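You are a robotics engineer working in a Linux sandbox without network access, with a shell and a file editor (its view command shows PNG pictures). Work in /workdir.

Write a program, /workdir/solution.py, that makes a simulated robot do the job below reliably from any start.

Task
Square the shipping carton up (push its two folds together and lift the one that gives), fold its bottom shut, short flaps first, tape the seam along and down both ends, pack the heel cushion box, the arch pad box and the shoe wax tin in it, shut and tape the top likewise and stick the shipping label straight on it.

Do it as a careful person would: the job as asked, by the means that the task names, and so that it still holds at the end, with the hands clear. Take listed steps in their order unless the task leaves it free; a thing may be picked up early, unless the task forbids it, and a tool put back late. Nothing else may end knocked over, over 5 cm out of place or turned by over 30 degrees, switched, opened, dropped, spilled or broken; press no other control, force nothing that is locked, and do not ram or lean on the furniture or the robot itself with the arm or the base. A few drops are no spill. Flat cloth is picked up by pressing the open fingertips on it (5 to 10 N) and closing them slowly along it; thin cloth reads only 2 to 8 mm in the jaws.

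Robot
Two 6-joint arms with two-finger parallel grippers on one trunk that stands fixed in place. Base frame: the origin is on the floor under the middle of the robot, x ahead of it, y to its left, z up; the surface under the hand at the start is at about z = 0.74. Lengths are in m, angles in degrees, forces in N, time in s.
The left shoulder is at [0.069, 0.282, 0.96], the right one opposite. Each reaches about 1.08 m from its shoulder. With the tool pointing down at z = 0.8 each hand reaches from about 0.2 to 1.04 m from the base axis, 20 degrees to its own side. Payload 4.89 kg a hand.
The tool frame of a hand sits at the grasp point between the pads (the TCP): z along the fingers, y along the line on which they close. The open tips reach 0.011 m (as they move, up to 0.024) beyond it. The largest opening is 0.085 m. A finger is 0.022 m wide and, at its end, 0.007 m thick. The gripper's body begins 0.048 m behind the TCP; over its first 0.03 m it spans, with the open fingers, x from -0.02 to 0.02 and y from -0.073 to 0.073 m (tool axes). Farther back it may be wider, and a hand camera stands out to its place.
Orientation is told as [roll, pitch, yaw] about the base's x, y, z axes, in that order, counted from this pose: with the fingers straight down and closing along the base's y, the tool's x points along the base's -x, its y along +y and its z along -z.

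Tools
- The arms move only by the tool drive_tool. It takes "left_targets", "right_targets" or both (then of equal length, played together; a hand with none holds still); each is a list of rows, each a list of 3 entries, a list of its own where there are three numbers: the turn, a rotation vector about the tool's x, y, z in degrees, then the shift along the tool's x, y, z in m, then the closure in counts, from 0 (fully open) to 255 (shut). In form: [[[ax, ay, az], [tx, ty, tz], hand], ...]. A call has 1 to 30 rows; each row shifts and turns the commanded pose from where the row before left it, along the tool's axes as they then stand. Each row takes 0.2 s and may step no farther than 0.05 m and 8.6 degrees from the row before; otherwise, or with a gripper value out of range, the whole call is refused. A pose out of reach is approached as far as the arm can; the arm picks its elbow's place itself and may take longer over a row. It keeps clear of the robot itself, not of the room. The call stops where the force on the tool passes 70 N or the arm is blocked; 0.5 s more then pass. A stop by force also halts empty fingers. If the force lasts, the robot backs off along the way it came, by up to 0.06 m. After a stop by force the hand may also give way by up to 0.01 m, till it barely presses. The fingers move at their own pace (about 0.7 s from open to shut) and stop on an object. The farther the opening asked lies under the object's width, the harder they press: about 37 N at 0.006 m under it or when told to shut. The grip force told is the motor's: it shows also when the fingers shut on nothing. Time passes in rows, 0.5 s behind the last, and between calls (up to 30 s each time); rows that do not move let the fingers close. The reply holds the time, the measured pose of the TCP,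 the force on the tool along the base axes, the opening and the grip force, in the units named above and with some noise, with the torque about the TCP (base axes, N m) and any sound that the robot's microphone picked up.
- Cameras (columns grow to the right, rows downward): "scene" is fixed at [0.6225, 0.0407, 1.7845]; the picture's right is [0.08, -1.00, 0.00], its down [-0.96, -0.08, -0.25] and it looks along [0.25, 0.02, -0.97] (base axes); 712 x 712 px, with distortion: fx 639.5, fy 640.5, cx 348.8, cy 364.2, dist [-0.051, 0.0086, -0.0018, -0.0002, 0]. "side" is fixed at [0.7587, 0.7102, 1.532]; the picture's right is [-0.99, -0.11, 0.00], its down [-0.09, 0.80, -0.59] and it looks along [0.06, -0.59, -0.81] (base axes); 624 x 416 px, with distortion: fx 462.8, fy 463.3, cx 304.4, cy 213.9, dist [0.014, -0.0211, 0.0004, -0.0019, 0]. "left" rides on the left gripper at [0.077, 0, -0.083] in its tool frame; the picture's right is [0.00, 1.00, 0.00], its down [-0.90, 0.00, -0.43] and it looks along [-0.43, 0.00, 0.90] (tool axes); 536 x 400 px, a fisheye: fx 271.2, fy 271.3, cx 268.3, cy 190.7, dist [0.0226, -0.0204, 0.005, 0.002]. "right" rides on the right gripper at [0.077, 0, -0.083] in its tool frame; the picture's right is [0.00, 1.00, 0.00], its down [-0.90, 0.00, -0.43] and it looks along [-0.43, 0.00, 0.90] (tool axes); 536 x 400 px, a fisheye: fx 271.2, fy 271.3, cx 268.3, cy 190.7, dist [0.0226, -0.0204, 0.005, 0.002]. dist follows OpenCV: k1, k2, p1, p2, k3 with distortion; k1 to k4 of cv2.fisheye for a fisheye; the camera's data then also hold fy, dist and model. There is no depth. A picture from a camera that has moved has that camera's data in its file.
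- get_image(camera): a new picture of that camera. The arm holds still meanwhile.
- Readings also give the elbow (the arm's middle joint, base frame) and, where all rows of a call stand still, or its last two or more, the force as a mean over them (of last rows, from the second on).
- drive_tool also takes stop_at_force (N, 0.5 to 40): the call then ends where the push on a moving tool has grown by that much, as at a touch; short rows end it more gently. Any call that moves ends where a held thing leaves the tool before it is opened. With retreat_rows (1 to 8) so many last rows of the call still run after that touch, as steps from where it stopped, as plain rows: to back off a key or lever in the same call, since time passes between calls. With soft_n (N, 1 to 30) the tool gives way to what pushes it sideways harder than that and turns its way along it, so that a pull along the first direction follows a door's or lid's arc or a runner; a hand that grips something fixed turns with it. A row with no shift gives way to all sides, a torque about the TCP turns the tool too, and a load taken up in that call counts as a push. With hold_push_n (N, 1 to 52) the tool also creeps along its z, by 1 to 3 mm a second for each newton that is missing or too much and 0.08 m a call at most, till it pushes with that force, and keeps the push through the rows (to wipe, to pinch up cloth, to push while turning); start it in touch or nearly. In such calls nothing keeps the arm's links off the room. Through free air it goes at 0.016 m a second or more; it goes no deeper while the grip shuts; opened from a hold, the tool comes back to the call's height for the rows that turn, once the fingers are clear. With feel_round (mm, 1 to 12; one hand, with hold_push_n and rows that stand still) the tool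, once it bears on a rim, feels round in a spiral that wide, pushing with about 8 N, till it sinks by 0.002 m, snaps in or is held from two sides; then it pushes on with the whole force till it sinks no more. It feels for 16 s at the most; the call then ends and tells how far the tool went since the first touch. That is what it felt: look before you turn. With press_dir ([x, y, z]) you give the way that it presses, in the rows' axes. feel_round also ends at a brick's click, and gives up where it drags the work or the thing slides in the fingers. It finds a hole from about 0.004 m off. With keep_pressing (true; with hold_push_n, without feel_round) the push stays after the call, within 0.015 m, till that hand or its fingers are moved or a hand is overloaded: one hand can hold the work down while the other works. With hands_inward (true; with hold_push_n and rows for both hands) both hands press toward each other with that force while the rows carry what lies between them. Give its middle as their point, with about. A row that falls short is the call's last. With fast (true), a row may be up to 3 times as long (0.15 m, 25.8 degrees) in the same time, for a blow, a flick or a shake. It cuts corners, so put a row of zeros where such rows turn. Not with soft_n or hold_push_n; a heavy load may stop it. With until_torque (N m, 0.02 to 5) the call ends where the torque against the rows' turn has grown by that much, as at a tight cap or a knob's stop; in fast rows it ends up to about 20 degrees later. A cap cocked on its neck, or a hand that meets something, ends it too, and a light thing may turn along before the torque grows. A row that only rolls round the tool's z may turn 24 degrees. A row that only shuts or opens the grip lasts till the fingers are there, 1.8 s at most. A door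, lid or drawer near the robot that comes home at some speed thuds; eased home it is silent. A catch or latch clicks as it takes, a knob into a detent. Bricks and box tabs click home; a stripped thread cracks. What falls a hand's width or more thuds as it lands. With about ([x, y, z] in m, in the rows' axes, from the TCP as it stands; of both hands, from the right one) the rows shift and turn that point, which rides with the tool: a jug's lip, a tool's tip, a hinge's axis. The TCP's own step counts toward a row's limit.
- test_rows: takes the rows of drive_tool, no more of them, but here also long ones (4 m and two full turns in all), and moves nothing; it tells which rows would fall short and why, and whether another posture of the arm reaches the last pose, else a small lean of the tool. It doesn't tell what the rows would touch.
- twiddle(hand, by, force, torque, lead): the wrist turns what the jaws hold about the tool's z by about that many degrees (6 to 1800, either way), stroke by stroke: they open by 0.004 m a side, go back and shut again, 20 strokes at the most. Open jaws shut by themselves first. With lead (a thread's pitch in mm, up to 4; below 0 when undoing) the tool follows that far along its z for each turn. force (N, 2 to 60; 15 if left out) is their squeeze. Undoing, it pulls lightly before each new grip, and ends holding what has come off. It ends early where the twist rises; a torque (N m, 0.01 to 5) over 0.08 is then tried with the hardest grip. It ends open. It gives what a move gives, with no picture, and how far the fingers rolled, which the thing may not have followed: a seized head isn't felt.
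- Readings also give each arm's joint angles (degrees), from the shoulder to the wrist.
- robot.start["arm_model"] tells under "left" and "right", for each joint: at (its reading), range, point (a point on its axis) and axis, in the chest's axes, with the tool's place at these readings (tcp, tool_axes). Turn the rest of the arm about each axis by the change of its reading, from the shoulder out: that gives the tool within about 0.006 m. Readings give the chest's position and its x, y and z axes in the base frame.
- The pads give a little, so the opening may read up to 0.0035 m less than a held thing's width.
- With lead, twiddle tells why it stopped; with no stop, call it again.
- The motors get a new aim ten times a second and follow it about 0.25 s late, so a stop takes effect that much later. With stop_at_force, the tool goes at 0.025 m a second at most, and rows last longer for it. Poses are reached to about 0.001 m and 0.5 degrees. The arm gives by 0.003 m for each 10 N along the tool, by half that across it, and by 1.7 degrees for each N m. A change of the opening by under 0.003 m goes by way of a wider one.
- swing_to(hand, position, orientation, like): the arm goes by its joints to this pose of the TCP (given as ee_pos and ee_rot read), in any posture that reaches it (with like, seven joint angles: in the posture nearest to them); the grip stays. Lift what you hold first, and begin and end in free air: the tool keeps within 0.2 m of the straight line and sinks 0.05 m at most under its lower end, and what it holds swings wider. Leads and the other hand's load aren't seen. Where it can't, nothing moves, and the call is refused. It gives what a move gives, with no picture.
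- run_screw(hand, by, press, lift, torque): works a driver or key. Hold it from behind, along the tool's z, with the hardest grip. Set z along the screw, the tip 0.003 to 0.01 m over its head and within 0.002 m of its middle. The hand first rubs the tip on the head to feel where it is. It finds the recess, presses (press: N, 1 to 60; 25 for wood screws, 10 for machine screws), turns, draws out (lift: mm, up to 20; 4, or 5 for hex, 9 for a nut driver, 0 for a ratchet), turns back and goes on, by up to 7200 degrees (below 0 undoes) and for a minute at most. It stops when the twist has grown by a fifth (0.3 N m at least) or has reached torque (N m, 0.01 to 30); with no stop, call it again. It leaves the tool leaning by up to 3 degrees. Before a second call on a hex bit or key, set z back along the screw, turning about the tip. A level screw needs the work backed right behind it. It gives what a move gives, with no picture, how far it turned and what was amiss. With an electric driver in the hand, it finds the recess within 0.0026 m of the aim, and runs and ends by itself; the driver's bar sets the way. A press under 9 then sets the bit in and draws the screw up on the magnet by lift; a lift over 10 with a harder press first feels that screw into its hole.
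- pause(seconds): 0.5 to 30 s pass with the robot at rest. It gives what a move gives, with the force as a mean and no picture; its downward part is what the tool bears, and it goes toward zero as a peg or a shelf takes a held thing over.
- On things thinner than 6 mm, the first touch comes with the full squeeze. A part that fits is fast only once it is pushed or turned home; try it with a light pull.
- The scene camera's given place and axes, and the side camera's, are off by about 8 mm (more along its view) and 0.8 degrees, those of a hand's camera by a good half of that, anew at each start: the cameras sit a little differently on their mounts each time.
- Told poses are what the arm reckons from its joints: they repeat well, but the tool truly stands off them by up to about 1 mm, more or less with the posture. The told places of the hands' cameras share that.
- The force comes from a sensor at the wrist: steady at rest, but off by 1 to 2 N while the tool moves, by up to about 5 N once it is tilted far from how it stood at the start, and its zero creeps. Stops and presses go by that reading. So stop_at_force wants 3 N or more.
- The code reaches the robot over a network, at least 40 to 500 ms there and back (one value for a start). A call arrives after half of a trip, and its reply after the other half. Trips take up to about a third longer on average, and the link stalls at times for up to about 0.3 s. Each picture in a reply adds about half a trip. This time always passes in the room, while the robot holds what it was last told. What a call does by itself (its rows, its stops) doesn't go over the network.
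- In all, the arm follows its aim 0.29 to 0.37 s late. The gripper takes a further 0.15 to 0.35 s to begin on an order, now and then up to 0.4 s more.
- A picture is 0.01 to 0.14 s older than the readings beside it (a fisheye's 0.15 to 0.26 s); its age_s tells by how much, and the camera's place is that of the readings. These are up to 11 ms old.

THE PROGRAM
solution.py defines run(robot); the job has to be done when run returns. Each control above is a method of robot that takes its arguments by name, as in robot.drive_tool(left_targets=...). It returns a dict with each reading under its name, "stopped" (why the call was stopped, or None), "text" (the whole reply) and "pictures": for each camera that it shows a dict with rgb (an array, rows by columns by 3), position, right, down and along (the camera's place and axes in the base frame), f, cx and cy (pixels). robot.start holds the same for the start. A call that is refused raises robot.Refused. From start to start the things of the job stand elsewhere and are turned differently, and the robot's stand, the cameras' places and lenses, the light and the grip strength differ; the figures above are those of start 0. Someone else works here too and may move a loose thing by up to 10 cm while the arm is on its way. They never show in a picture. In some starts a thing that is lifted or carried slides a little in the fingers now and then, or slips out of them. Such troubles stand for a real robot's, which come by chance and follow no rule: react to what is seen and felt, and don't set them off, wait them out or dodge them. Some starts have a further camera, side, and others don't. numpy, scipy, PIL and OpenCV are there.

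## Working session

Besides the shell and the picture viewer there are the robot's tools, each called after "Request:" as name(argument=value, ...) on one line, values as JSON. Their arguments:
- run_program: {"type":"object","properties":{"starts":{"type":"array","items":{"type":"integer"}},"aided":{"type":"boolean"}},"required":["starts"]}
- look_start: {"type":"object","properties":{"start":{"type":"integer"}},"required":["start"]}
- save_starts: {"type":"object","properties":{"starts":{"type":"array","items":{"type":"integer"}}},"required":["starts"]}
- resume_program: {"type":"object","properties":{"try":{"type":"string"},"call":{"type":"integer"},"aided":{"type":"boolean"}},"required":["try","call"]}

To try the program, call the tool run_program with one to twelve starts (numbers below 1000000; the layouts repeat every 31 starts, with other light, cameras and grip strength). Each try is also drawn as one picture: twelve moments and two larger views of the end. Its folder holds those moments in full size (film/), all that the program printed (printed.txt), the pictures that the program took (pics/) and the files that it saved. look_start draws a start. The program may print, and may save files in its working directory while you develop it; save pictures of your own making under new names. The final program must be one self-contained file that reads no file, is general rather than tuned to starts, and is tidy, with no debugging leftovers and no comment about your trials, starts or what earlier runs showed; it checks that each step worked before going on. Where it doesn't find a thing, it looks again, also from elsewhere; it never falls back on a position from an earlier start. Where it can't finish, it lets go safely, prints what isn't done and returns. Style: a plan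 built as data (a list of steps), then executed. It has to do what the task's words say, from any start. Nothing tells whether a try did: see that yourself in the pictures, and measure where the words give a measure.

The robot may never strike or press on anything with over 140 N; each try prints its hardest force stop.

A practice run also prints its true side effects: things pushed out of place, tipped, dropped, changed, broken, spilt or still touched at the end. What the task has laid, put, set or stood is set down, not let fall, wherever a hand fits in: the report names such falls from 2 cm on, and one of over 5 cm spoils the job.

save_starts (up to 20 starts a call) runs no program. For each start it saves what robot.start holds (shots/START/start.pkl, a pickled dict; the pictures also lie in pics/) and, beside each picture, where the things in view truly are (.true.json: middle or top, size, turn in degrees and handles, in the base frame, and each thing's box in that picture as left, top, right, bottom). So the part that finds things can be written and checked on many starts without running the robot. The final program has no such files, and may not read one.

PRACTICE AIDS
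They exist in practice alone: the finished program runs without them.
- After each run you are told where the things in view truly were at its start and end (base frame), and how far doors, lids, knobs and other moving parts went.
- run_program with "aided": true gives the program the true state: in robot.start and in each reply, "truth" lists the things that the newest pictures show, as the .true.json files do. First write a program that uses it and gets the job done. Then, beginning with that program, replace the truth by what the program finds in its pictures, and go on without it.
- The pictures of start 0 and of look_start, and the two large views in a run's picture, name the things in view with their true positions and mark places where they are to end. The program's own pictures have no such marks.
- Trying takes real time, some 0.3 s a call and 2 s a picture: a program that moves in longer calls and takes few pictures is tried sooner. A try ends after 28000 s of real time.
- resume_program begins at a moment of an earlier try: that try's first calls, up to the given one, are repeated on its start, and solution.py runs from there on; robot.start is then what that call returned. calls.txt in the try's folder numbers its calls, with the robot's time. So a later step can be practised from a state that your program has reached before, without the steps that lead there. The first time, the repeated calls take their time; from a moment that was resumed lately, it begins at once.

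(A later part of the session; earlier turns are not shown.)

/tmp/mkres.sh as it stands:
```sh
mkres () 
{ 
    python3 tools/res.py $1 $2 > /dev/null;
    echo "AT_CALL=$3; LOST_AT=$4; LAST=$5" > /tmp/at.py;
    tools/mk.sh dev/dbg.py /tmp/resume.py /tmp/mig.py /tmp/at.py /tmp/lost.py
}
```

```bash
cd /workdir; sed -n 430,840p dev/job.py
```

```text
                'the %s has slid in the fingers' % held.name)

    def set_down(self, hand, pose):
        """Lowers the held thing from over its place until it stands, and opens the fingers as the pose says."""
        rig, held = self.rig, self.held[hand]
        shut = held.carrying(pose).opened(0.0)
        self.feel_hold(hand)
        for force in (3.5, 6):
            touched = not rig.move({hand: shut - Z * 0.025}, step=0.004, stop_at_force=force)
            self.feel_hold(hand)
            require(touched, 'the %s finds nothing to stand on' % held.name)
            if rig.aim[hand].p[2] < shut.p[2] + 0.005:
                break
        self.held[hand] = rig.load[hand] = None
        del self.homes[held.thing]
        rig.grip(**{hand: pose.o})

    def put_back(self, hand):
        """Sets the held thing down where it was first taken from."""
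        rig, held = self.rig, self.held[hand]
        pose, place = self.homes[held.thing]
        rig.travel({OTHER[hand]: PARKED[OTHER[hand]], hand: held.carrying(pose.opened(0.0) + vec(-0.01, 0, 0.11))})
        self.see_hold(hand)
        rig.move(*({hand: held.carrying(pose.opened(0.0) + Z * up)} for up in (0.1, 0.02)), step=0.025, stop_at_force=12)
        self.set_down(hand, pose)
        held.thing.place = place
        self.bench.things.append(held.thing)
        self.bench.map_room()
        rig.move(*({hand: rig.aim[hand].back(distance) - held.thing.sidestep()} for distance in (0, 0.08)))

    # ---- taping

    def slide_gun(self, shift, twist):
        """Draws the gun toward the robot and turns it, under the fingertips."""
        rig, bench, gun = self.rig, self.bench, self.bench.gun
        before = gun.spot(HANDLE)

        def press(height, R, gone=0):
            point = gun.spot(ROLL) + vec(-shift * gone, 0, ROLL_TOP + height)
            return {'right': touch_pose(point, Z, yawed(twist * gone) @ R, 0.06)}

        R = rig.choose([yawed(turn) @ rot(Y, lean) @ DOWN for lean in (0, -15, -30) for turn in range(0, 360, 30)],
                       lambda R: [press(0.07, R), press(0, R), press(0, R, 1)], [gun.name], 0.02)
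        bench.approach(gun, press(0.07, R))
        require(not rig.move(press(-0.012, R), stop_at_force=5), 'the tape gun is not under the fingers')
        height = (rig.aim['right'].p - press(0, R)['right'].p)[2] - 0.004
        rig.move(press(height, R), dwell=1)
        rig.move(press(height, R, 1), step=0.008, turn=3, stop_at_force=15)
        rig.move({'right': rig.aim['right'] + Z * 0.08})
        bench.find(gun)
        require(gun.spot(HANDLE)[0] < before[0] - 0.005, 'the tape gun did not slide along')

    def draw_gun_out(self):
        """Brings the gun away from the back of the bench, where the hand has no room."""
        gun, first = self.bench.gun, self.bench.gun_at_first

        def too_far(point):
            return (gun.spot(point) - first.spot(point))[0]

        while too_far(HANDLE) > 0.015:
            self.slide_gun(np.clip(too_far(ROLL) + 0.005, 0, 0.06), np.clip(wrap(first.place[2] - gun.place[2]), -45, 45))

    def turn_gun_over(self):
        """Lifts the gun by the end of its handle, so that it swings down between the pads, and lays it the other way."""
        rig, bench, gun, first = self.rig, self.bench, self.bench.gun, self.bench.gun_at_first
        ignore = [gun.name, 'bench', 'back']

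        def start(grip):
            return handle_pose(0, *grip, 180).placed(gun.foot(), gun.axes())

        def way(option):
            (lean, camera), place = option
            laying = [handle_pose(angle, -30, -camera).placed(vec(*place[:2], TABLE), yawed(place[2])) for angle in QUARTER[::-1]]
            low, rise = start((lean, camera)), laying[0].p - start((lean, camera)).p
            lifting = [low + rise * (1 - cosd(angle), 1 - cosd(angle), sind(angle)) for angle in QUARTER]
            return [{'right': pose} for pose in lifting + line(lifting[-1], laying[0]) + laying]

        def has_room(place):
            return rig.room_gap(moved_balls(GUN_BALLS, vec(*place[:2], TABLE + GUN_HEIGHT), yawed(place[2])), ignore) > 0.012

        while max(slack(joints('right', start(grip))) for grip in HANDLE_GRIPS) < 8:
            self.slide_gun(0.04, 0)
        grips = sorted(HANDLE_GRIPS, key=lambda grip: start(grip).back(0.1).p[0])
        places = [np.r_[first.spot(GUN_MIDDLE)[:2] + (x, y) - yawed(yaw)[:2] @ GUN_MIDDLE, yaw, 0]
                  for y in (0, 0.05, 0.1) for x in (0, -0.02, -0.04, -0.06) for yaw in first.place[2] + (0, 180)]
        grip, place = rig.choose(product(grips, filter(has_room, places)), way, ignore, 0.006)
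        self.seize('right', gun, [handle_pose(0, *grip, 180)], GUN_GRIP, ignore)
        rig.load['right'] = balls_along((0, 0, 0), (0, 0, 0.01), 0.01)
        try:
            rig.move(*way((grip, place)), step=0.02, turn=5, stop_at_force=20)
        finally:
            self.let_go()
            bench.lose(gun, place)
        self.recover()
        require(not gun.overturned, 'the tape gun did not turn over')

    def take_gun(self):
        if self.bench.gun.overturned:
            self.turn_gun_over()
        self.draw_gun_out()
        self.take('right', self.bench.gun, [GUN_GRASP + Z * GUN_HEIGHT], GUN_GRIP, GUN_BALLS + (0, 0, GUN_HEIGHT, 0))

    def return_gun(self):
        if self.bench.gun in self.homes:
            if not self.held['right']:
                self.take_gun()
            self.put_back('right')

    def tape(self):
        """Holds the long flaps shut and runs a strip up one end, along the seam and down the other end."""
        rig, carton, offset = self.rig, self.carton, np.zeros(3)

        def hold(height, o):
            return {'left': touch_pose(vec(0.06, 0, height), Z, leaning(X * 20, X), o).placed(*carton.top())}

        def steady(height, along, lean):
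            return {'left': touch_pose(vec(along, -0.07, height), Z, leaning(-Y * lean, -Y)).placed(origin, Q)}

        def roller(way_point):
            return {'right': self.held['right'].carrying(roller_pose(*(way_point + offset)).placed(origin, Q))}

        def roll(way, step):
            rig.move(*(roller(way_point) for way_point in way), step=step, turn=6, dwell=2)

        def lay(way, step):
            roll(way, step)
            require(not rig.heard('snap'), 'the tape has torn')

        def lean_on_end(force):
            """Corrects the way toward this push on the far wall; tells whether the push is nearly there."""
            excess = (rig.force('right') - idle_force) @ Q[:, 0] - force
            offset[0] += np.clip(excess * 0.4, -2.5, 2.5)
            return excess > -2.5

        self.keep_in_place()
        self.take_gun()
        self.bench.approach(carton, hold(0.11, OPEN))
        origin, Q = carton.top()
        rig.move(hold(0.06, OPEN), hold(0.004, 0.065), hold(-0.009, 0.065), step=0.014)
        carton.flaps[:] = FLAPS_SHUT
        self.bench.map_room()

        rig.travel(roller(TAPE_START - X * 25))
        self.check_hold('right')
        roll([TAPE_START - X * 12], 0.012)
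        idle_force, idle_torque, reach, push = rig.force('right'), rig.torque('right'), -4.0, 0.0
        rig.sounds, shut, walls = '', rig.opening('right'), []
        while push < 6 - 1.5 * rig.heard('rip') and rig.opening('right') < shut + 0.001 - 0.0006 * rig.heard('rip'):
            reach += np.clip((5.7 - push) * 1.2, 1, 4)
            require(reach < 24, 'the roller does not meet the carton')
            roll([TAPE_START + X * reach], 0.006)
            push = (rig.torque('right') - idle_torque) @ Q[:, 1] / 0.164
            walls += [reach - push * 1.2] * bool(push > 3)
        offset[0] = min(walls, default=reach - push * 1.2)
        lay(TAPE_UP_WALL, 0.008)
        require(rig.heard('rip'), 'the tape did not take hold')
        lay(TAPE_ONTO_TOP, 0.008)
        offset[1] = np.clip(((rig.force('right') - idle_force)[2] - 10) * 0.35, -4, 4)
        lay(TAPE_FIRST_HALF, 0.012)

        rest = [roller(way_point) for way_point in TAPE_FIRST_HALF[-1:] + TAPE_SECOND_HALF + (TAPE_END,)]
        spot = rig.choose(product((0, -0.03, 0.03), (15, 25, 35)),
                          lambda spot: [{**steady(0, *spot), **station} for station in rest], ['carton'])
        rig.move({'left': rig.aim['left'].back(0.04).opened(OPEN) + Q[:, 0] * 0.02})
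        rig.travel(steady(0.03, *spot), margin=0.015)
        free_force = rig.force('left')
        rig.move(steady(-0.005, *spot), step=0.012, dwell=2)
        rig.bear_down('left', 20, free_force)

        lay(TAPE_SECOND_HALF, 0.012)
        offset[:2] = offset[0] + offset[1], 0
        lay(TAPE_ROUND_EDGE, 0.005)
        for _ in range(6):
            if (rig.force('right') - idle_force)[2] > 5:
                lay(TAPE_OFF_EDGE, 0.005)
            elif lean_on_end(5.5):
                break
            else:
                lay(TAPE_ROUND_EDGE[-1:], 0.005)
        roll([TAPE_END], 0.008)
        for steepness in (40, 48, 52, 55, 58, 61, 65, 70):
            lean_on_end(5.5 if steepness < 50 else 7)
            roll([TAPE_END + Z * steepness], 0.008)
            if rig.heard('snap'):
                break
        rig.move(roller(TAPE_END + vec(30, 0, steepness)), steady(0.05, *spot), step=0.015)

    def check_tape(self):
        """Looks for flaps that stay shut, and for the strip along the seam and on both end walls."""
        bench, carton, views = self.bench, self.carton, []
        azimuths = {'left': (140, 120, 160), 'right': (300, 285, 270)}
        spots = [(vec(along, 0, 0), Z) for along in np.linspace(-0.1, 0.1, 7)]
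        spots += [(vec(end * HALF_LENGTH, 0, -depth), X * end) for end in (-1, 1) for depth in (0.012, 0.025)]

        def is_taped(spot, normal):
            origin, Q = carton.top()
            points = origin + (spot + np.outer((-0.055, -0.008, 0.008, 0.055), Y)) @ Q.T
            contrasts = [view.tape_contrast(points, Q @ normal) for view in views]
            return max((c for c in contrasts if c is not None), default=1) > 0.12

        for turn in range(3):
            self.rig.travel(bench.viewpoints(carton.top()[0], HANDS, turn, azimuths, 0.26, 0.2))
            views = bench.shoot('scene', *HANDS) + views
            if not bench.locate(carton, views[:3]):
                views = bench.find(carton)
            bench.map_room()
            require(carton.flaps[1] > 80, 'the flaps do not stay shut')
            spots = [spot for spot in spots if not is_taped(*spot)]
            if not spots:
                carton.bottom_shut = True
                return
        raise Failure('the tape does not cover the seam')

    # ---- packing

    def pack(self, name, along, across, inset, camera, lean):
        """Sets an article on the carton's floor, at a place given from its middle; it goes in clear of the wall."""
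        rig, bench, carton, article = self.rig, self.bench, self.carton, self.bench.goods[name]
        width, grasp = article.extent(article.place[4])[1], Pose(Z * 0.028, leaning(-Y * lean, Y * camera), 0.0)
        corners = all_corners(article.shape_in_hand())

        def stowed(inset=0.0, up=0.0):
            return (grasp + vec(along, across + inset, 2 * BOARD + up)).placed(carton.foot(), carton.top()[1])

        if article not in bench.things:
            return
        self.keep_in_place()
        grasps = sorted((grasp.placed(Z * article.place[3], yawed(turn)) for turn in article.grip_turns()),
                        key=lambda option: np.linalg.norm(turn_between(article.axes() @ option.R, stowed().R)))
        self.take('left', article, grasps, width, np.c_[corners, np.full(len(corners), 0.002)])
        bench.approach(carton, {'left': stowed(inset, 0.215)})
        self.check_hold('left')
        way = stowed(inset, 0.21), stowed(inset, 0.05), stowed(inset, 0.05), stowed(0, 0.048)
        if not rig.move(*({'left': self.held['left'].carrying(pose)} for pose in way), step=0.025, dwell=1, stop_at_force=20):
            self.feel_hold('left')
            require(rig.aim['left'].p[2] < stowed(up=0.075).p[2], 'something is in the way')
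            rig.move({'left': rig.aim['left'] + Z * 0.008})
        self.set_down('left', stowed().opened(width + 0.012))
        rig.move({'left': rig.aim['left'] + Z * 0.05}, {'left': stowed(inset / 2, 0.22).opened(width + 0.012)}, step=0.035)
        if not bench.is_packed(article):
            bench.lose(article, article.place)
            raise Failure('the %s is not in the carton' % name)

    # ---- labelling

    def label_poses(self):
        """The left hand looks on while the right one holds the label over the carton."""
        watch = self.bench.viewpoints(self.carton.top()[0], ['left'], 0, {'left': (60, 80, 40)}, 0.24, 0.17)
        return {**watch, 'right': laying_pose(60, 0.16, 30).placed(*self.carton.top())}

    def peel_label(self):
        """Pinches the label's free end and peels it off the feeder."""
        rig, bench, feeder = self.rig, self.bench, self.bench.feeder

        def peel(ahead, up, o=0.0, pitch=20):
            point = vec(LABEL_PINCH - LABEL_LENGTH / 2 + ahead, 0, FEEDER_HEIGHT + 0.0005 + up)
            return {'right': pinch_pose(point, X, pitch, o).placed(feeder.foot(), feeder.axes())}

        if feeder not in bench.settled:
            self.keep_in_place()
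            bench.approach(feeder, peel(-0.045, 0.002, 0.03, 27), margin=0.015)
            rig.move(peel(0, 0.002, 0.03), step=0.015)
            rig.move(peel(0, 0.006), dwell=4, may_stop=True)
            rig.move(*(peel(*way) for way in LABEL_PEEL), step=0.012)
            rig.load['right'] = balls_along((0, 0, 0.07), (0, 0, 0.1), 0.05)
            bench.settled.append(feeder)
        rig.travel(self.label_poses())
        if refine(feeder, feeder.place, bench.shoot('scene'), bench.others(feeder)).share > 0.7:
            rig.load['right'] = None
            bench.settled.remove(feeder)
            raise Failure('the label is still on the feeder')

    def lay_label(self):
        """Lays the label along one top flap, from its far edge on, and presses it down."""
        rig, carton = self.rig, self.carton

        def press(along, height, lean):
            return {'left': touch_pose(LABEL_EDGE + vec(along, 0, height), Z, leaning(lean, -X), 0.05).placed(*carton.top())}

        def dabs(*spots):
            return [press(along, height, lean) for along in spots for height in (0.01, -0.004, -0.004, 0.01)]

        if rig.load['right'] is None:
            return
        self.bench.approach(carton, self.label_poses())
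        rig.load['right'] = None
        rig.move(*({'right': laying_pose(*way).placed(*carton.top())} for way in LABEL_ARC), step=0.009)
        lean = rig.choose([vec(along, across, 0) for across in (-8, 0, 8, 16) for along in (-8, 0)],
                          lambda lean: [{**press(along, 0.03, lean), 'right': rig.aim['right']} for along in (0.023, 0.06)],
                          ['carton'], 0.012)
        rig.travel(press(0.023, 0.03, lean), margin=0.015)
        rig.move(*dabs(0.023, 0.06)[:-1], step=0.012)
        loose = rig.aim['right'].opened(0.008) + Z * 0.001
        rig.move({'right': loose}, dwell=3, may_stop=True)
        rig.move({'right': loose.back(0.04)}, {'right': loose.back(0.08) + Z * 0.03}, step=0.008)
        rig.move(press(0.06, 0.01, lean), *dabs(0.095, 0.122), press(0.122, 0.06, lean), step=0.012)

    def check_label(self):
        bench, carton = self.bench, self.carton
        views = bench.find(carton)
        origin, Q = carton.top()
        label = Label('label', *(origin + Q[:, 1] * LABEL_EDGE[1])[:2], carton.place[2] + 90, origin[2] - TABLE + 0.001)
        require(bench.locate(label, views), 'the label is not on the carton')
        require(abs(wrap(label.place[2] - carton.place[2], 90)) < 5, 'the label is not straight')

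    # ---- ending, and mending what went wrong

    def withdraw(self):
        self.rig.travel(PARKED)

    def free_hands(self):
        """Takes the hands off whatever they touch, notes what they have lost and puts back what they hold."""
        rig, bench, retreats = self.rig, self.bench, {}
        rig.pause()
        for hand, held in self.held.items():
            if held and not self.is_holding(hand):
                pose, place = self.homes[held.thing]
                bench.lose(held.thing, np.r_[place[:2] + (rig.aim[hand].p - pose.p)[:2], place[2:]])
                self.held[hand] = rig.load[hand] = None
            if rig.room_gap(rig.body(hand), ['back']) < 0.02:
                aim = rig.aim[hand] if rig.load[hand] is not None else rig.aim[hand].opened(max(rig.aim[hand].o, 0.01))
                retreats[hand] = max(aim.back(0.04) + Z * 0.02, aim + Z * 0.05, key=lambda pose: min(slack(joints(hand, pose)), 0))
        if retreats:
            rig.move(retreats, step=0.015, may_stop=True)
        for hand in HANDS:
            if self.held[hand]:
                self.put_back(hand)

    def recover(self):
        """After a step has failed, frees the hands and looks anew, from other sides."""
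        bench = self.bench
        self.free_hands()
        if bench.surveyed:
            for thing in dict.fromkeys(bench.missing + [self.carton]):
                if isinstance(thing, Article) and thing.dropped and bench.is_packed(thing):
                    bench.things.remove(thing)
                else:
                    bench.find(thing)
                bench.missing = [other for other in bench.missing if other is not thing]

    def let_go(self):
        """Sets down, right where it is, whatever could not be put back."""
        rig = self.rig
        for hand in HANDS:
            if rig.load[hand] is not None:
                rig.move({hand: rig.aim[hand] + Z * (TABLE - rig.aim[hand].p[2])}, stop_at_force=4)
                rig.load[hand] = None
                rig.grip(**{hand: OPEN})
                rig.move({hand: rig.aim[hand] + Z * 0.1}, may_stop=True)


# A step that fails is tried again, after going back by so many steps.
Step = namedtuple('Step', 'title action arguments back tries', defaults=((), 0, 6))

PLAN = [
    Step('find the things on the bench', Job.survey),
    Step('make room at the folds of the carton', Job.make_room),
    Step('push the folds together and lift one', Job.open_up, back=1),
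    Step('set the carton square', Job.set_square),
    Step('stand it bottom up', Job.carry, (BOTTOM_UP, 0)),
    Step('turn its bottom seam to the gun', Job.carry, (BOTTOM_UP, WORK_YAW)),
    Step('fold the short bottom flaps', Job.fold_short_flaps, (125,)),
    Step('fold the long bottom flaps', Job.fold_long_flaps),
    Step('tape the bottom', Job.tape),
    Step('put the gun back', Job.return_gun),
    Step('check the bottom tape', Job.check_tape, back=2, tries=4),
    Step('lay the carton on its side', Job.carry, (TURNED, 0)),
    Step('stand it top up', Job.carry, (TOP_UP, 0)),
    Step('turn its top seam to the gun', Job.carry, (TOP_UP, WORK_YAW)),
    Step('pack the heel cushion box', Job.pack, ('heel cushion box', 0.036, -0.033, 0.009, 1, 3)),
    Step('pack the arch pad box', Job.pack, ('arch pad box', -0.036, -0.022, 0, 1, 4)),
    Step('pack the shoe wax tin', Job.pack, ('shoe wax tin', 0.036, 0.06, -0.015, -1, 12)),
    Step('fold the short top flaps', Job.fold_short_flaps, (120,)),
    Step('fold the long top flaps', Job.fold_long_flaps),
    Step('tape the top', Job.tape),
    Step('put the gun back', Job.return_gun),
    Step('check the top tape', Job.check_tape, back=2, tries=4),
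    Step('peel the label off the feeder', Job.peel_label),
    Step('stick the label on', Job.lay_label),
    Step('check the label', Job.check_label, tries=2),
    Step('take the hands away', Job.withdraw),
]


def run(robot):
    job, troubles = Job(robot), (Failure, ValueError, robot.Refused)
    number, failures, setbacks = 0, Counter(), 0
    while number < len(PLAN):
        step = PLAN[number]
        try:
            job.bench.side = setbacks
            if setbacks:
                job.recover()
                setbacks = 0
            step.action(job, *step.arguments)
            number += 1
        except troubles as trouble:
            print('Trouble while trying to %s: %s.' % (step.title, trouble))
            failures[number] += 1
            if failures[number] >= step.tries:
                break
            number, setbacks = number - step.back * (not setbacks), failures[number]
    else:
        print('The carton is packed, taped and labelled.')
        return
    for action in (job.free_hands, job.let_go, job.withdraw):
        with suppress(*troubles):
            action()
    print('Not done: %s.' % '; '.join(step.title for step in PLAN[number:]))
```

```bash
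cd /workdir; cat dev/scene.py; source /tmp/mkres.sh; mkres 056_start229 343 360 "(0.966,-0.0085)" 3; cat /tmp/lost.py
```

```text
# ------------------------------------------------------------------ looking

CAMERA_AT = vec(0.077, 0, -0.083)
BENCH = Blocks([block(vec(1.1, 0, TABLE - 0.1), (1.05, 3, 0.2))])
UNSEEN_THINGS = Blocks([block(vec(1.1, 0, TABLE), (1.05, 3, 0.3))])
WHOLE_BENCH = vec(0.8, 0, TABLE), (0.24, 0.6)
AZIMUTHS = {'left': (150, 110, 185, 80), 'right': (235, 265, 200, 290)}


def camera_pose(eye, target, o=OPEN):
    """The pose in which a hand's camera looks from eye at target, past the fingers."""
    z = unit(target - eye)
    R = frame(z, -z * (1, 1, 0)) @ rot(Y, 19)
    return Pose(eye - R @ CAMERA_AT, R, o)


def overview(hands):
    """Poses from which the hands' cameras see the whole bench, and leave it free to the scene camera."""
    return {h: camera_pose(vec(0.55, 0.03 + 0.3 * SIDE[h], 1.2), vec(0.82, 0.03 + 0.28 * SIDE[h], TABLE)) for h in hands}


def back_of_bench(x, y):
    """What the arms keep out of: the instruction card and the stand, behind x and to the right of y."""
    return Blocks([block(vec(x + 0.2, y - 1, 0.9), (0.4, 2, 0.32)), block(vec(1.35, 0, 0.9), (0.4, 3, 0.32))])


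class Bench:
    """The things of the job, and the looking that keeps their places up to date."""

    def __init__(self, rig):
        self.rig, self.mats = rig, {}
        self.fixes = {name: np.zeros(6) for name in CAMERA_SLACK}
        self.carton = Carton('carton', 0.8, 0.03, 0, 2, *FLAPS_OPEN, LYING)
        self.gun = Gun('tape gun', 0, 0, 90, 0)
        self.feeder = Feeder('label feeder', 0, 0, 0, FEEDER_HEIGHT)
        self.board = OrderBoard('order board')
        self.goods = {article.name: article for article in (
            Article('heel cushion box', (0.11, 0.052, 0.036), 'blue'),
            Article('arch pad box', (0.12, 0.046, 0.03), 'yellow'),
            Tin('shoe wax tin', (0.055, 0.055, 0.025), 'red'))}
        self.things, self.settled, self.missing, self.sightings = [], [], [], []
        self.gun_at_first, self.surveyed, self.side = None, False, 0
        self.back = back_of_bench(1.02, 1.0)
        rig.room = {'bench': UNSEEN_THINGS, 'back': self.back}

    def map_room(self):
        self.rig.room = {thing.name: Blocks([part.corners for part in thing.parts()]) for thing in self.things}
        self.rig.room.update(bench=BENCH, back=self.back)

    def shoot(self, *cameras):
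        rig = self.rig
        rig.settle([hand for hand in HANDS if hand in cameras and rig.load[hand] is None])
        arms = [arm_balls(h, joints(h, rig.measured(h)), rig.opening(h)) for h in HANDS]
        loaded = np.vstack(arms + [rig.body(h) for h in HANDS])
        return [View(name, rig.robot.get_image(camera=name)['pictures'][name],
                     np.vstack(arms) if name in HANDS else loaded, self.fixes, self.mats) for name in cameras]

    def others(self, thing):
        return [part for other in self.things if other is not thing for part in other.parts()]

    def grounded(self, thing, place):
        """A thing's place; that of an article gets the height of what it would stand on there."""
        if not (isinstance(thing, Article) and self.surveyed):
            return place
        on_board = (np.abs((place[:2] - self.board.place[:2]) @ self.board.axes()[:2, :2]) < ORDER_BOARD[:2] / 2).all()
        return np.r_[place[:3], ORDER_BOARD[2] * on_board, place[4:]]

    def lose(self, thing, place):
        """Notes that a thing has left a hand, and where it is likely to lie."""
        thing.elsewhere, thing.place, thing.dropped = [thing.place], place, True
        self.things.append(thing)
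        self.missing.append(thing)

    def locate(self, thing, views, rigid=False, region=None):
        """Fits a thing to the views, near its last place or anywhere in a region; tells whether it is there.

        A rigid fit only follows a thing of known shape, and leaves one that is out of view where it was."""
        others = self.others(thing)

        def fits(places):
            starts = places if rigid else [start for place in places for start in thing.postures(place)]
            return [refine(thing, self.grounded(thing, start), views, others, rigid) for start in starts]

        if region:
            fit, areas = Fit(thing.place, 0, 0, 0), [(np.r_[region[0][:2], thing.place[2:]], region[1])]
        else:
            fit, *rivals = fits([thing.place] + ([] if rigid else thing.other_shapes()))
            if rigid and fit.seen < 25:
                return True
            fit = best_fit(fit, rivals, 0.05)
            areas = [(place, (0.13, 0.13)) for place in (fit.place, *thing.elsewhere)]
        for area in areas:
            if fit.share < 0.75:
                fit = best_fit(fit, [found for found in fits(search(thing, views, *area)) if found.firmness >= 6], 0.1)
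        if fit.share < thing.least_share - 0.1 * rigid or (fit.firmness < 6 and not rigid):
            return False
        thing.place, thing.elsewhere = self.grounded(thing, fit.place), []
        return True

    def notice(self, thing, views):
        """Takes note if a thing that happens to be in view has been moved."""
        fit = refine(thing, thing.place, views, self.others(thing), rigid=True)
        if fit.seen > 40 and (fit.share < 0.6 or not thing.is_near(fit.place, 0.01, 5)):
            self.locate(thing, views)

    def viewpoints(self, target, hands, turn=0, azimuths=AZIMUTHS, away=0.26, up=0.32):
        """Poses from which the hands' cameras see a point."""
        rig, goals = self.rig, {}
        for hand in hands:
            other = OTHER[hand]
            beside = {other: goals.get(other, rig.aim[other])} if other in goals or other not in hands else {}
            poses = [camera_pose(target + yawed(a) @ X * away * far + Z * up, target)
                     for far in (1, 0.7) for a in np.roll(azimuths[hand], -turn)]
            with suppress(Failure):
                goals[hand] = rig.choose(poses, lambda pose: [{hand: pose, **beside}])
        require(goals, 'there is no room to look from')
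        return goals

    def find(self, thing):
        """Looks at a thing with the empty hands, from other sides if it isn't found; returns the views."""
        self.map_room()
        hands = [hand for hand in HANDS if self.rig.load[hand] is None]
        for turn in range(3):
            goals = overview(hands) if turn == 1 else self.viewpoints(thing.middle(), hands, turn // 2 + self.side)
            self.rig.travel(goals)
            views = self.shoot('scene', *goals)
            if self.locate(thing, views) or (turn and self.locate(thing, views, region=WHOLE_BENCH)):
                for other in self.things:
                    if other is not thing and other not in self.settled + self.missing:
                        self.notice(other, views)
                self.map_room()
                return views
        raise Failure('the %s is not to be seen' % thing.name)

    def approach(self, thing, goals, margin=0.025):
        """Brings hands to poses near a thing and makes sure that it is still there; returns the views."""
        before = thing.place.copy()
        self.rig.travel(goals, margin)
        views = self.shoot('scene', *goals)
        stayed = self.locate(thing, views, rigid=True) and thing.is_near(before, 0.012, 5)
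        self.map_room()
        if not stayed:
            self.missing.append(thing)
            raise Failure('the %s is no longer where it was' % thing.name)
        return views

    def is_packed(self, article):
        """Looks down into the open carton; tells whether an article's colour shows there."""
        carton = self.carton
        self.map_room()
        self.rig.travel(self.viewpoints(carton.foot(), ['left'], self.side, away=0.05, up=0.38))
        floor = np.mgrid[-0.1:0.101:0.002, -0.08:0.081:0.002, 0.03:0.031].T.reshape(1, -1, 3)
        return self.shoot('left')[0].cover(carton.foot() + floor @ carton.top()[1].T, article.colour) > 0.004

    def calibrate(self, views):
        """Adds views of the carton, as it stands now, to those that tell how the cameras sit."""
        model = copy(self.carton)
        self.sightings.append((model, views, self.others(self.carton)))
        calibrate(self.sightings, self.fixes)
        self.carton.place = model.place.copy()

    def survey(self):
        """Finds everything on the bench, and with the flat carton's help how the cameras sit."""
        rig, carton = self.rig, self.carton
        self.things = []
        self.fixes.update({name: np.zeros(6) for name in CAMERA_SLACK})
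        rig.travel(overview(HANDS))
        views = self.shoot('scene', *HANDS)
        carton.place = search(carton, views, np.r_[0.8, 0.03, 0, carton.place[3:]], (0.14, 0.26), 1)[0]
        for turn in (1, 2):
            azimuths = {'left': (105, 160, 130), 'right': (200, 255, 230)}
            rig.travel(self.viewpoints(carton.foot(), HANDS, turn - 1 + self.side, azimuths, 0.24, 0.37))
            views += self.shoot(*HANDS)
        self.sightings = []
        self.calibrate(views)
        require(refine(carton, carton.place, views).share > 0.75, 'the flat carton is not to be seen')
        self.things.append(carton)
        for side, things in ((-1, [self.gun, self.feeder]), (1, self.goods.values())):
            for thing in things:
                self.seek(thing, views, (carton.foot() + Y * 0.35 * side, (0.22, 0.26)))
        self.seek(self.board, views, (np.median([article.foot() for article in self.goods.values()], axis=0), (0.06, 0.06)))
        self.back = back_of_bench(max(1.02, self.gun.place[0] + 0.07), carton.place[1] + 0.27)
        self.gun_at_first, self.surveyed = copy(self.gun), True
        self.map_room()

    def seek(self, thing, views, region):
        """Finds a thing in a region: in these views, or else from other sides."""
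        hand, turn = HANDS[int(region[0][1] < 0)], 0
        while not self.locate(thing, views, region=region):
            require(turn < 3, 'the %s is not to be seen' % thing.name)
            self.rig.travel(self.viewpoints(region[0], [hand], turn, up=0.4))
            views, turn = self.shoot('scene', hand), turn + 1
        self.things.append(thing)
built 2236 lines
def _lost(job):
    rig, b = job.rig, job.bench; D['n'] = AT_CALL
    rig.aim = {h: rig.measured(h) for h in HANDS}
    g = b.gun; job.homes.setdefault(g, ((GUN_GRASP + Z * GUN_HEIGHT).opened(0.055).placed(g.foot(), g.axes()), g.place))
    b.things.remove(g); b.lose(g, np.r_[LOST_AT, g.place[2:]]); b.side = 1
    job.recover()
_n = pickle.loads(zlib.decompress(base64.b64decode(RESUME)))[1]
PLAN[_n:_n] = [_watched(_n, Step('lost', _lost))]; STEPS = len(PLAN); LAST_STEP = _n + LAST
```

Request:
resume_program(try="056_start229", call=360)

```text
start 229: the program ran to its end; ended at 1057 s after 103 calls; force stops 0; side effects: none; picture: runs/058_start229/film.png
truly, at the start (base frame, m): shipping carton middle [0.749, 0.076, 0.742], turned -73.0 degrees; heel cushion box middle [0.706, 0.305, 0.767], turned -59.0 degrees; shipping carton inside top [0.707, 0.063, 0.833], turned -73.0 degrees; arch pad box middle [0.774, 0.346, 0.764], turned -59.0 degrees; shoe wax tin middle [0.841, 0.387, 0.761], turned -59.0 degrees; shipping label middle [0.726, -0.387, 0.815], turned -89.0 degrees; shipping carton back bottom flap middle [0.71, -0.124, 0.752], turned to 0.0 degrees (shut 90.0, open 0.0); shipping carton right bottom flap middle [0.719, -0.142, 0.745], turned to -0.0 degrees (shut 90.0, open 0.0); shipping carton back wall middle [0.802, -0.096, 0.752], turned to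 178.0 degrees (shut 90.0, open 0.0); shipping carton front bottom flap middle [0.657, 0.048, 0.742], turned to 0.0 degrees (shut 90.0, open 0.0); shipping carton left bottom flap middle [0.655, 0.068, 0.749], turned to 0.0 degrees (shut 90.0, open 0.0); shipping carton right wall middle [0.808, -0.116, 0.745], turned to 2.0 degrees (shut 90.0, open 0.0); order board middle [0.772, 0.345, 0.744], turned -59.0 degrees; shipping carton left wall middle [0.743, 0.095, 0.749], turned to 2.0 degrees (shut 90.0, open 0.0); label feeder middle [0.74, -0.386, 0.777], turned -89.0 degrees; shipping carton back top flap middle [0.894, -0.068, 0.752], turned to 0.0 degrees (shut 90.0, open 0.0)
truly, at the end (base frame, m): shipping carton middle [0.765, 0.095, 0.792], turned -38.0 degrees; heel cushion box middle [0.707, 0.063, 0.765], turned -129.0 degrees; arch pad box middle [0.757, 0.013, 0.762], turned -130.0 degrees; shipping label middle [0.726, -0.387, 0.815], turned -89.0 degrees; label feeder middle [0.74, -0.386, 0.777], turned -89.0 degrees; order board middle [0.772, 0.345, 0.744], turned -59.0 degrees; shipping carton front top flap middle [0.743, 0.067, 0.871], turned to 51.7 degrees (shut 90.0, open 0.0); red tape gun middle [0.84, -0.208, 0.769], turned -82.0 degrees; shipping carton left top flap middle [0.656, 0.064, 0.841], turned to 87.7 degrees (shut 90.0, open 0.0); shipping carton left wall middle [0.62, 0.092, 0.792], turned to 89.8 degrees (shut 90.0, open 0.0)
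truly, parts that move: shipping carton back bottom flap turns from 90 (shut) to 0 (open) degrees: 0 at the start, 0 to 90 on the way, 90 at the end; shipping carton right bottom flap turns from 90 (shut) to 0 (open) degrees: -0 at the start, -0 to 89.7 on the way, 89.7 at the end; shipping carton back wall turns from 90 (shut) to 0 (open) degrees: 178 at the start, 90.2 to 178 on the way, 90.2 at the end; shipping carton front bottom flap turns from 90 (shut) to 0 (open) degrees: 0 at the start, 0 to 90 on the way, 90 at the end; shipping carton left bottom flap turns from 90 (shut) to 0 (open) degrees: 0 at the start, 0 to 89.7 on the way, 89.7 at the end; shipping carton right wall turns from 90 (shut) to 0 (open) degrees: 2 at the start, 2 to 89.8 on the way, 89.8 at the end; shipping carton left wall turns from 90 (shut) to 0 (open) degrees: 2 at the start, 2 to 89.8 on the way, 89.8 at the end; shipping carton back top flap turns from 90 (shut) to 0 (open) degrees: 0 at the start, 0 to 52.5 on the way, 52.2 at the end
Trouble while trying to tape the top: a hand fell short of its aim.
Trouble while trying to tape the top: the tape gun is no longer where it was.
Trouble while trying to tape the top: list.remove(x): x not in list.
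Trouble while trying to tape the top: the tape gun is no longer where it was.
Trouble while trying to tape the top: list.remove(x): x not in list.
Trouble while trying to tape the top: list.remove(x): x not in list.
Not done: tape the top; put the gun back; check the top tape.
```

```bash
cd /workdir; cat runs/058_start229/log.txt | cut -c1-220 | head -150
```

```text
== step 19 lost after call 343 rss 93
362 831.0 free_hands:1967[4] |l 668 66 979 F-0.9 -1.5 0.0 o65.2
363 835.0 recover:1981/tr/fi[12] |l 854 32 1047 F0.3 -1.0 0.0 o85.1 |r 895 -276 1047 F0.6 2.0 1.8 o85.1
   NOTFOUND#0 tape gun 966.0 -8.5 89.9 0.0 | sh 0.00 fm 0 n 212 fits 14 cpu 3.0
368 845.0 recover:1981/tr/fi[11] |l 642 323 1134 F-0.7 -0.6 0.2 o85.1 |r 641 -262 1134 F0.2 1.3 -0.2 o85.1
   NOTFOUND#1 tape gun 966.0 -8.5 89.9 0.0 | sh 0.00 fm 0 n 185 fits 14 cpu 3.0
   loc#2 tape gun 854.0 -496.5 198.9 180.0 | sh 0.83 fm 14 n 156 fits 6 cpu 6.5
373 862.0 recover:1981/tr/fi[11] |l 683 154 1062 F-0.2 -0.9 0.3 o85.1 |r 724 -153 1061 F0.0 2.6 1.9 o85.1
   loc#3 carton 736.9 5.0 48.6 89.0 112.3 52.4 270.0 | sh 0.94 fm 137 n 520 fits 4 cpu 0.7
== step 19 tape the top after call 377 rss 175
      choose [] 0.012
      choose [0.055, 0] 0.019
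378 874.1 seize:1599/tr/ap[30] |r 955 -389 950 F-0.3 2.7 0.3 o55.3
379 876.0 seize:1599/tr/ap[4] |r 1056 -388 830 F0.2 2.3 0.6 o55.3
   SYNC right -0.7 2.4 -0.6 -0.0 0.1 0.2
383 883.5 seize:1601[3] |r 1097 -375 769 F0.3 3.2 0.5 o55.3
384 886.1 seize:1603/gr[1] |r 1097 -375 769 F0.2 3.7 0.4 o22.0
385 905.6 turn_gun_over:1733[30] |r 895 -245 1068 F0.6 3.3 -2.8 o22.0 T-0.42 -0.07 -0.22 g22
386 914.4 turn_gun_over:1733[30] |r 897 -349 1035 F-0.2 2.1 -1.5 o22.0 T-0.33 -0.14 -0.04 g23 STOP in row 22 (right hand): the force on the tool change
387 915.9 let_go:1989[7] |r 897 -349 1036 F-0.1 2.3 0.1 o22.0 STOP in row 1 (right hand): the force on the tool changed
388 917.7 let_go:1991/gr[1] |r 897 -350 1036 F0.2 1.9 2.3 o85.1
389 919.4 let_go:1992[3] |r 896 -350 1115 F0.5 2.0 1.5 o85.1 right hand out of reach, approached as far as the arm can: row 3 (row 3: joint 3 at its end (1 is at the shoulder); short by 0.02 m and 0.0 degrees)
FAILURE a hand fell short of its aim [('tape', 1779), ('take_gun', 1742), ('turn_gun_over', 1735), ('let_go', 1992), ('move', 326), ('play', 304), ('require', 2173), ('require', 26)]
PRINT Trouble while trying to tape the top: a hand fell short of its aim.
391 927.1 recover:1981/tr/fi[24] |l 682 154 1061 F0.0 -1.3 0.7 o85.1 |r 723 -153 1062 F0.2 2.1 1.9 o85.1
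   loc#5 carton 737.0 5.0 48.6 88.9 114.5 52.2 270.0 | sh 0.85 fm 126 n 520 fits 5 cpu 0.8
== step 19 tape the top after call 395 rss 175
      choose [] 0.012
      choose [0.055, 0] 0.017
396 939.0 seize:1599/tr/ap[30] |r 958 -389 950 F0.4 2.9 0.4 o55.3
397 940.9 seize:1599/tr/ap[4] |r 1058 -388 830 F0.1 3.0 0.5 o55.3
   loc#6 tape gun 809.9 -361.2 265.6 0.0 | sh 0.91 fm 19 n 69 fits 4 cpu 0.8
FAILURE the tape gun is no longer where it was [('tape', 1779), ('take_gun', 1742), ('turn_gun_over', 1730), ('seize', 1599), ('approach', 1165)]
PRINT Trouble while trying to tape the top: the tape gun is no longer where it was.
402 953.6 recover:1981/tr/fi[30] |l 737 -176 1048 F-1.3 -1.1 1.2 o85.1 |r 784 -387 1046 F-0.1 1.7 1.1 o85.1
403 954.9 recover:1981/tr/fi[1] |l 737 -176 1048 F-1.4 -1.0 1.0 o85.1 |r 784 -386 1046 F0.6 1.8 0.7 o85.1
   loc#7 tape gun 811.4 -360.6 265.6 0.0 | sh 0.94 fm 27 n 142 fits 2 cpu 0.1
408 961.8 recover:1981/tr/fi[9] |l 578 -9 1062 F-1.7 -1.4 0.9 o85.1 |r 792 -144 1061 F0.3 0.9 1.9 o85.1
   loc#8 carton 737.0 4.9 48.9 90.1 134.8 52.5 270.0 | sh 0.92 fm 131 n 521 fits 5 cpu 0.7
== step 19 tape the top after call 412 rss 175
413 968.7 seize:1599/tr/ap[7] |r 862 -168 848 F-0.5 -0.2 1.0 o55.3
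   loc#9 tape gun 812.1 -358.9 265.9 0.0 | sh 0.92 fm 18 n 92 fits 1 cpu 0.0
417 976.2 seize:1601[3] |r 859 -188 769 F-0.9 -0.2 0.5 o55.3
418 978.2 seize:1603/gr[1] |r 859 -188 769 F-1.8 0.5 1.6 o22.0
FAILURE list.remove(x): x not in list [('tape', 1779), ('take_gun', 1744), ('take', 1615), ('seize', 1608)]
PRINT Trouble while trying to tape the top: list.remove(x): x not in list.
420 981.5 free_hands:1967[4] |r 860 -181 828 F-0.4 -0.5 -3.9 o22.0
421 986.0 recover:1981/tr/fi[15] |l 764 162 1062 F0.9 -1.5 0.6 o85.1 |r 792 -144 1061 F0.0 2.1 2.3 o85.1
   loc#10 carton 722.0 15.9 51.6 89.5 135.4 52.7 270.0 | sh 0.86 fm 157 n 571 fits 5 cpu 0.7
== step 19 tape the top after call 425 rss 175
426 992.9 seize:1599/tr/ap[7] |r 861 -165 847 F-0.3 0.3 0.3 o55.3
   loc#11 tape gun 819.6 -351.7 276.4 0.0 | sh 0.99 fm 19 n 76 fits 1 cpu 0.1
FAILURE the tape gun is no longer where it was [('tape', 1779), ('take_gun', 1744), ('take', 1615), ('seize', 1599), ('approach', 1165)]
PRINT Trouble while trying to tape the top: the tape gun is no longer where it was.
431 1000.9 recover:1981/tr/fi[11] |l 725 -157 1048 F-1.1 -0.7 0.7 o85.1 |r 772 -366 1047 F0.4 1.7 0.7 o85.1
   loc#12 tape gun 818.2 -353.6 275.6 0.0 | sh 0.95 fm 27 n 131 fits 2 cpu 0.1
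436 1007.6 recover:1981/tr/fi[8] |l 584 96 1061 F-1.1 -1.4 0.3 o85.1 |r 631 -114 1061 F0.4 2.5 1.4 o85.1
   loc#13 carton 722.2 16.3 51.8 89.5 137.9 52.2 270.0 | sh 0.88 fm 110 n 552 fits 5 cpu 0.7
== step 19 tape the top after call 440 rss 175
441 1014.8 seize:1599/tr/ap[8] |r 834 -154 847 F-0.2 -0.7 0.1 o55.3
   loc#14 tape gun 818.4 -351.6 276.0 0.0 | sh 0.99 fm 18 n 81 fits 1 cpu 0.0
445 1022.2 seize:1601[3] |r 835 -175 769 F0.3 0.1 0.2 o55.3
446 1024.1 seize:1603/gr[1] |r 835 -175 769 F-1.7 0.0 3.2 o22.0
FAILURE list.remove(x): x not in list [('tape', 1779), ('take_gun', 1744), ('take', 1615), ('seize', 1608)]
PRINT Trouble while trying to tape the top: list.remove(x): x not in list.
448 1027.5 free_hands:1967[4] |r 835 -168 828 F0.4 -0.3 -3.7 o22.0
449 1030.4 recover:1981/tr/fi[7] |l 668 166 1062 F-0.2 -1.5 0.9 o85.1 |r 709 -142 1061 F0.7 2.9 1.7 o84.7
   loc#15 carton 712.1 23.9 51.5 88.8 137.9 52.2 270.0 | sh 0.85 fm 123 n 507 fits 5 cpu 0.7
== step 19 tape the top after call 453 rss 175
454 1037.4 seize:1599/tr/ap[7] |r 833 -152 848 F-0.7 0.1 1.1 o54.7
   loc#16 tape gun 811.2 -356.1 278.9 0.0 | sh 1.00 fm 17 n 78 fits 1 cpu 0.1
458 1045.0 seize:1601[3] |r 819 -179 768 F-0.3 0.1 0.2 o54.7
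459 1046.8 seize:1603/gr[1] |r 819 -179 769 F-0.6 0.2 2.6 o22.0
FAILURE list.remove(x): x not in list [('tape', 1779), ('take_gun', 1744), ('take', 1615), ('seize', 1608)]
PRINT Trouble while trying to tape the top: list.remove(x): x not in list.
461 1050.7 free_hands:1967[4] |r 819 -172 828 F0.5 -0.1 0.1 o9.7 STOP in row 4 (right hand): the held thing left the tool;
462 1052.0 free_hands:1967[1] |l 668 166 1062 F-0.5 -1.4 1.0 o85.1 |r 818 -172 829 F0.3 -0.2 0.2 o9.7
463 1056.4 withdraw:1952/tr[14] |l 620 420 1080 F-0.2 -0.8 0.7 o85.1 |r 620 -420 1080 F-0.5 1.2 0.9 o85.1
PRINT Not done: tape the top; put the gun back; check the top tape.
```

View /workdir/runs/058_start229/film.png

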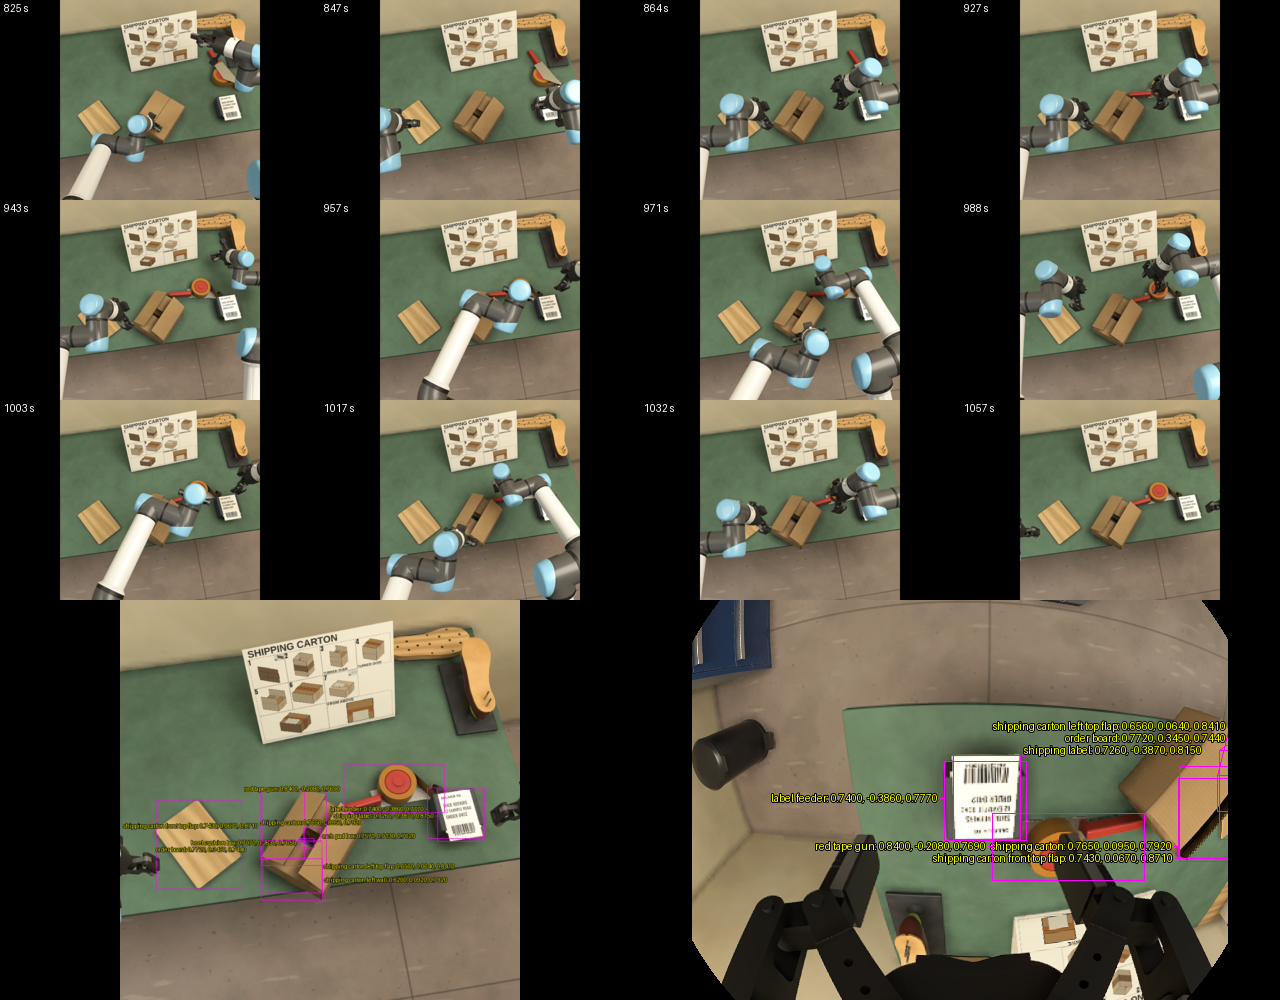

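```bash
cd /workdir; grep -n "turn_gun\|seize\|loc#\|choose" runs/057_start229/log.txt | cut -c1-200 | head -40; sed -n 385,390p runs/058_start229/calls.txt | cut -c1-400; ls runs/057_start229 runs/057_start229/film runs/058_start229/film; ls /tmp/*.py | tr '\n' ' '
```

```text
7:   loc#2 tape gun 853.9 -496.2 198.8 180.0 | sh 0.83 fm 14 n 156 fits 6 cpu 5.9
9:   loc#3 carton 736.9 5.0 48.6 89.0 112.3 52.4 270.0 | sh 0.92 fm 136 n 519 fits 4 cpu 0.7
11:      choose [40, -1] 0.019
12:      choose [0.055, 0] 0.019
13:378 872.7 seize:1599/tr/ap[30] |r 956 -389 950 F0.0 3.6 0.2 o55.3
14:379 874.7 seize:1599/tr/ap[4] |r 1056 -388 830 F0.2 2.7 0.8 o55.3
16:383 882.2 seize:1601[3] |r 1098 -375 769 F0.3 2.3 1.0 o55.3
17:384 884.8 seize:1603/gr[1] |r 1098 -374 769 F0.8 2.3 0.7 o22.0
18:385 891.9 turn_gun_over:1732[30] |r 870 -374 1042 F3.0 -0.2 3.7 o22.4 T-0.58 -0.56 -0.05 g23
19:386 893.4 turn_gun_over:1732[2] |r 870 -374 1042 F3.4 0.1 6.3 o22.0 T-0.43 -0.38 -0.03 g23
20:387 900.7 turn_gun_over:1736/tr[30] |r 791 -576 1152 F-0.8 1.4 -3.3 o22.0 T-0.25 -0.02 -0.01 g23
21:388 903.2 turn_gun_over:1736/tr[7] |r 881 -591 1043 F-0.8 0.1 6.5 o22.0 T-0.05 0.38 0.02 g23
22:389 910.2 turn_gun_over:1737[30] |r 879 -296 771 F-0.1 -4.7 5.2 o22.0 T-0.01 0.10 0.08 g22
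28:   loc#5 tape gun 847.3 -571.6 270.2 0.0 | sh 0.76 fm 27 n 143 fits 2 cpu 0.1
30:   loc#6 carton 737.1 4.8 48.9 89.7 115.3 52.6 270.0 | sh 0.91 fm 118 n 551 fits 5 cpu 0.9
31:      choose [0.055, 0] 0.019
32:403 935.8 seize:1599/tr/ap[11] |r 881 -376 847 F0.6 0.4 1.1 o55.3
33:   loc#7 tape gun 848.2 -568.8 270.3 0.0 | sh 0.93 fm 19 n 105 fits 1 cpu 0.1
34:407 943.3 seize:1601[3] |r 881 -396 769 F0.2 0.7 0.1 o55.3
35:408 945.8 seize:1603/gr[1] |r 882 -396 770 F-0.7 -1.4 2.8 o22.0
39:   loc#9 carton 737.5 4.7 48.9 89.7 115.3 52.6 270.0 | sh 0.99 fm 85 n 332 fits 1 cpu 0.1
54:   loc#12 carton 736.7 5.6 48.4 89.0 109.0 52.7 270.0 | sh 0.92 fm 135 n 519 fits 4 cpu 0.7
56:435 1007.5 seize:1599/tr/ap[23] |r 936 -472 847 F0.1 1.7 1.3 o55.3
57:439 1014.9 seize:1601[3] |r 937 -449 769 F-0.3 -0.9 1.2 o55.7
58:440 1017.0 seize:1603/gr[1] |r 937 -448 770 F-0.7 1.0 3.4 o22.0
62:   loc#15 carton 737.1 5.7 48.5 89.0 109.0 52.7 270.0 | sh 0.99 fm 85 n 332 fits 1 cpu 0.1
96:   loc#18 carton 738.6 4.3 49.2 89.1 90.0 88.6 270.0 | sh 0.89 fm 90 n 401 fits 4 cpu 0.6
385 905.6 s drive_tool
386 914.4 s drive_tool
387 915.9 s drive_tool
388 917.7 s drive_tool
389 919.4 s drive_tool
390 920.9 s pause
runs/057_start229:
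calls.txt
dump.pkl
film
film.png
log.txt
pics
printed.txt
solution.py

runs/057_start229/film:
00_0s.png
01_47s.png
02_115s.png
03_181s.png
04_253s.png
05_394s.png
06_546s.png
07_837s.png
08_877s.png
09_938s.png
10_1025s.png
11_1127s.png

runs/058_start229/film:
00_825s.png
01_847s.png
02_864s.png
03_927s.png
04_943s.png
05_957s.png
06_971s.png
07_988s.png
08_1003s.png
09_1017s.png
10_1032s.png
11_1057s.png
/tmp/a.py /tmp/a1.py /tmp/a2.py /tmp/a3.py /tmp/a4.py /tmp/a5.py /tmp/a6.py /tmp/a7.py /tmp/a8.py /tmp/at.py /tmp/b1.py /tmp/b2.py /tmp/b3.py /tmp/c.py /tmp/cal1.py /tmp/cal2.py /tmp/cal3.py /tmp/d24.py /tmp/dryflip.py /tmp/dryflip2.py /tmp/e.py /tmp/e8.py /tmp/ed1.py /tmp/ed2.py /tmp/flipv.py /tmp/flipv2.py /tmp/fshow.py /tmp/gun.py /tmp/h.py /tmp/lag.py /tmp/last.py /tmp/lost.py /tmp/mig.py /tmp/q.py /tmp/q1.py /tmp/q2.py /tmp/q3.py /tmp/rep.py /tmp/resume.py /tmp/route.py /tmp/route2.py /tmp/t.py /tmp/t1.py /tmp/t2.py /tmp/t3.py /tmp/t4.py /tmp/t5.py /tmp/t6.py /tmp/t7.py /tmp/t8.py /tmp/t9.py /tmp/tin.py /tmp/tin2.py /tmp/v.py /tmp/var.py /tmp/w.py /tmp/w2.py 
```

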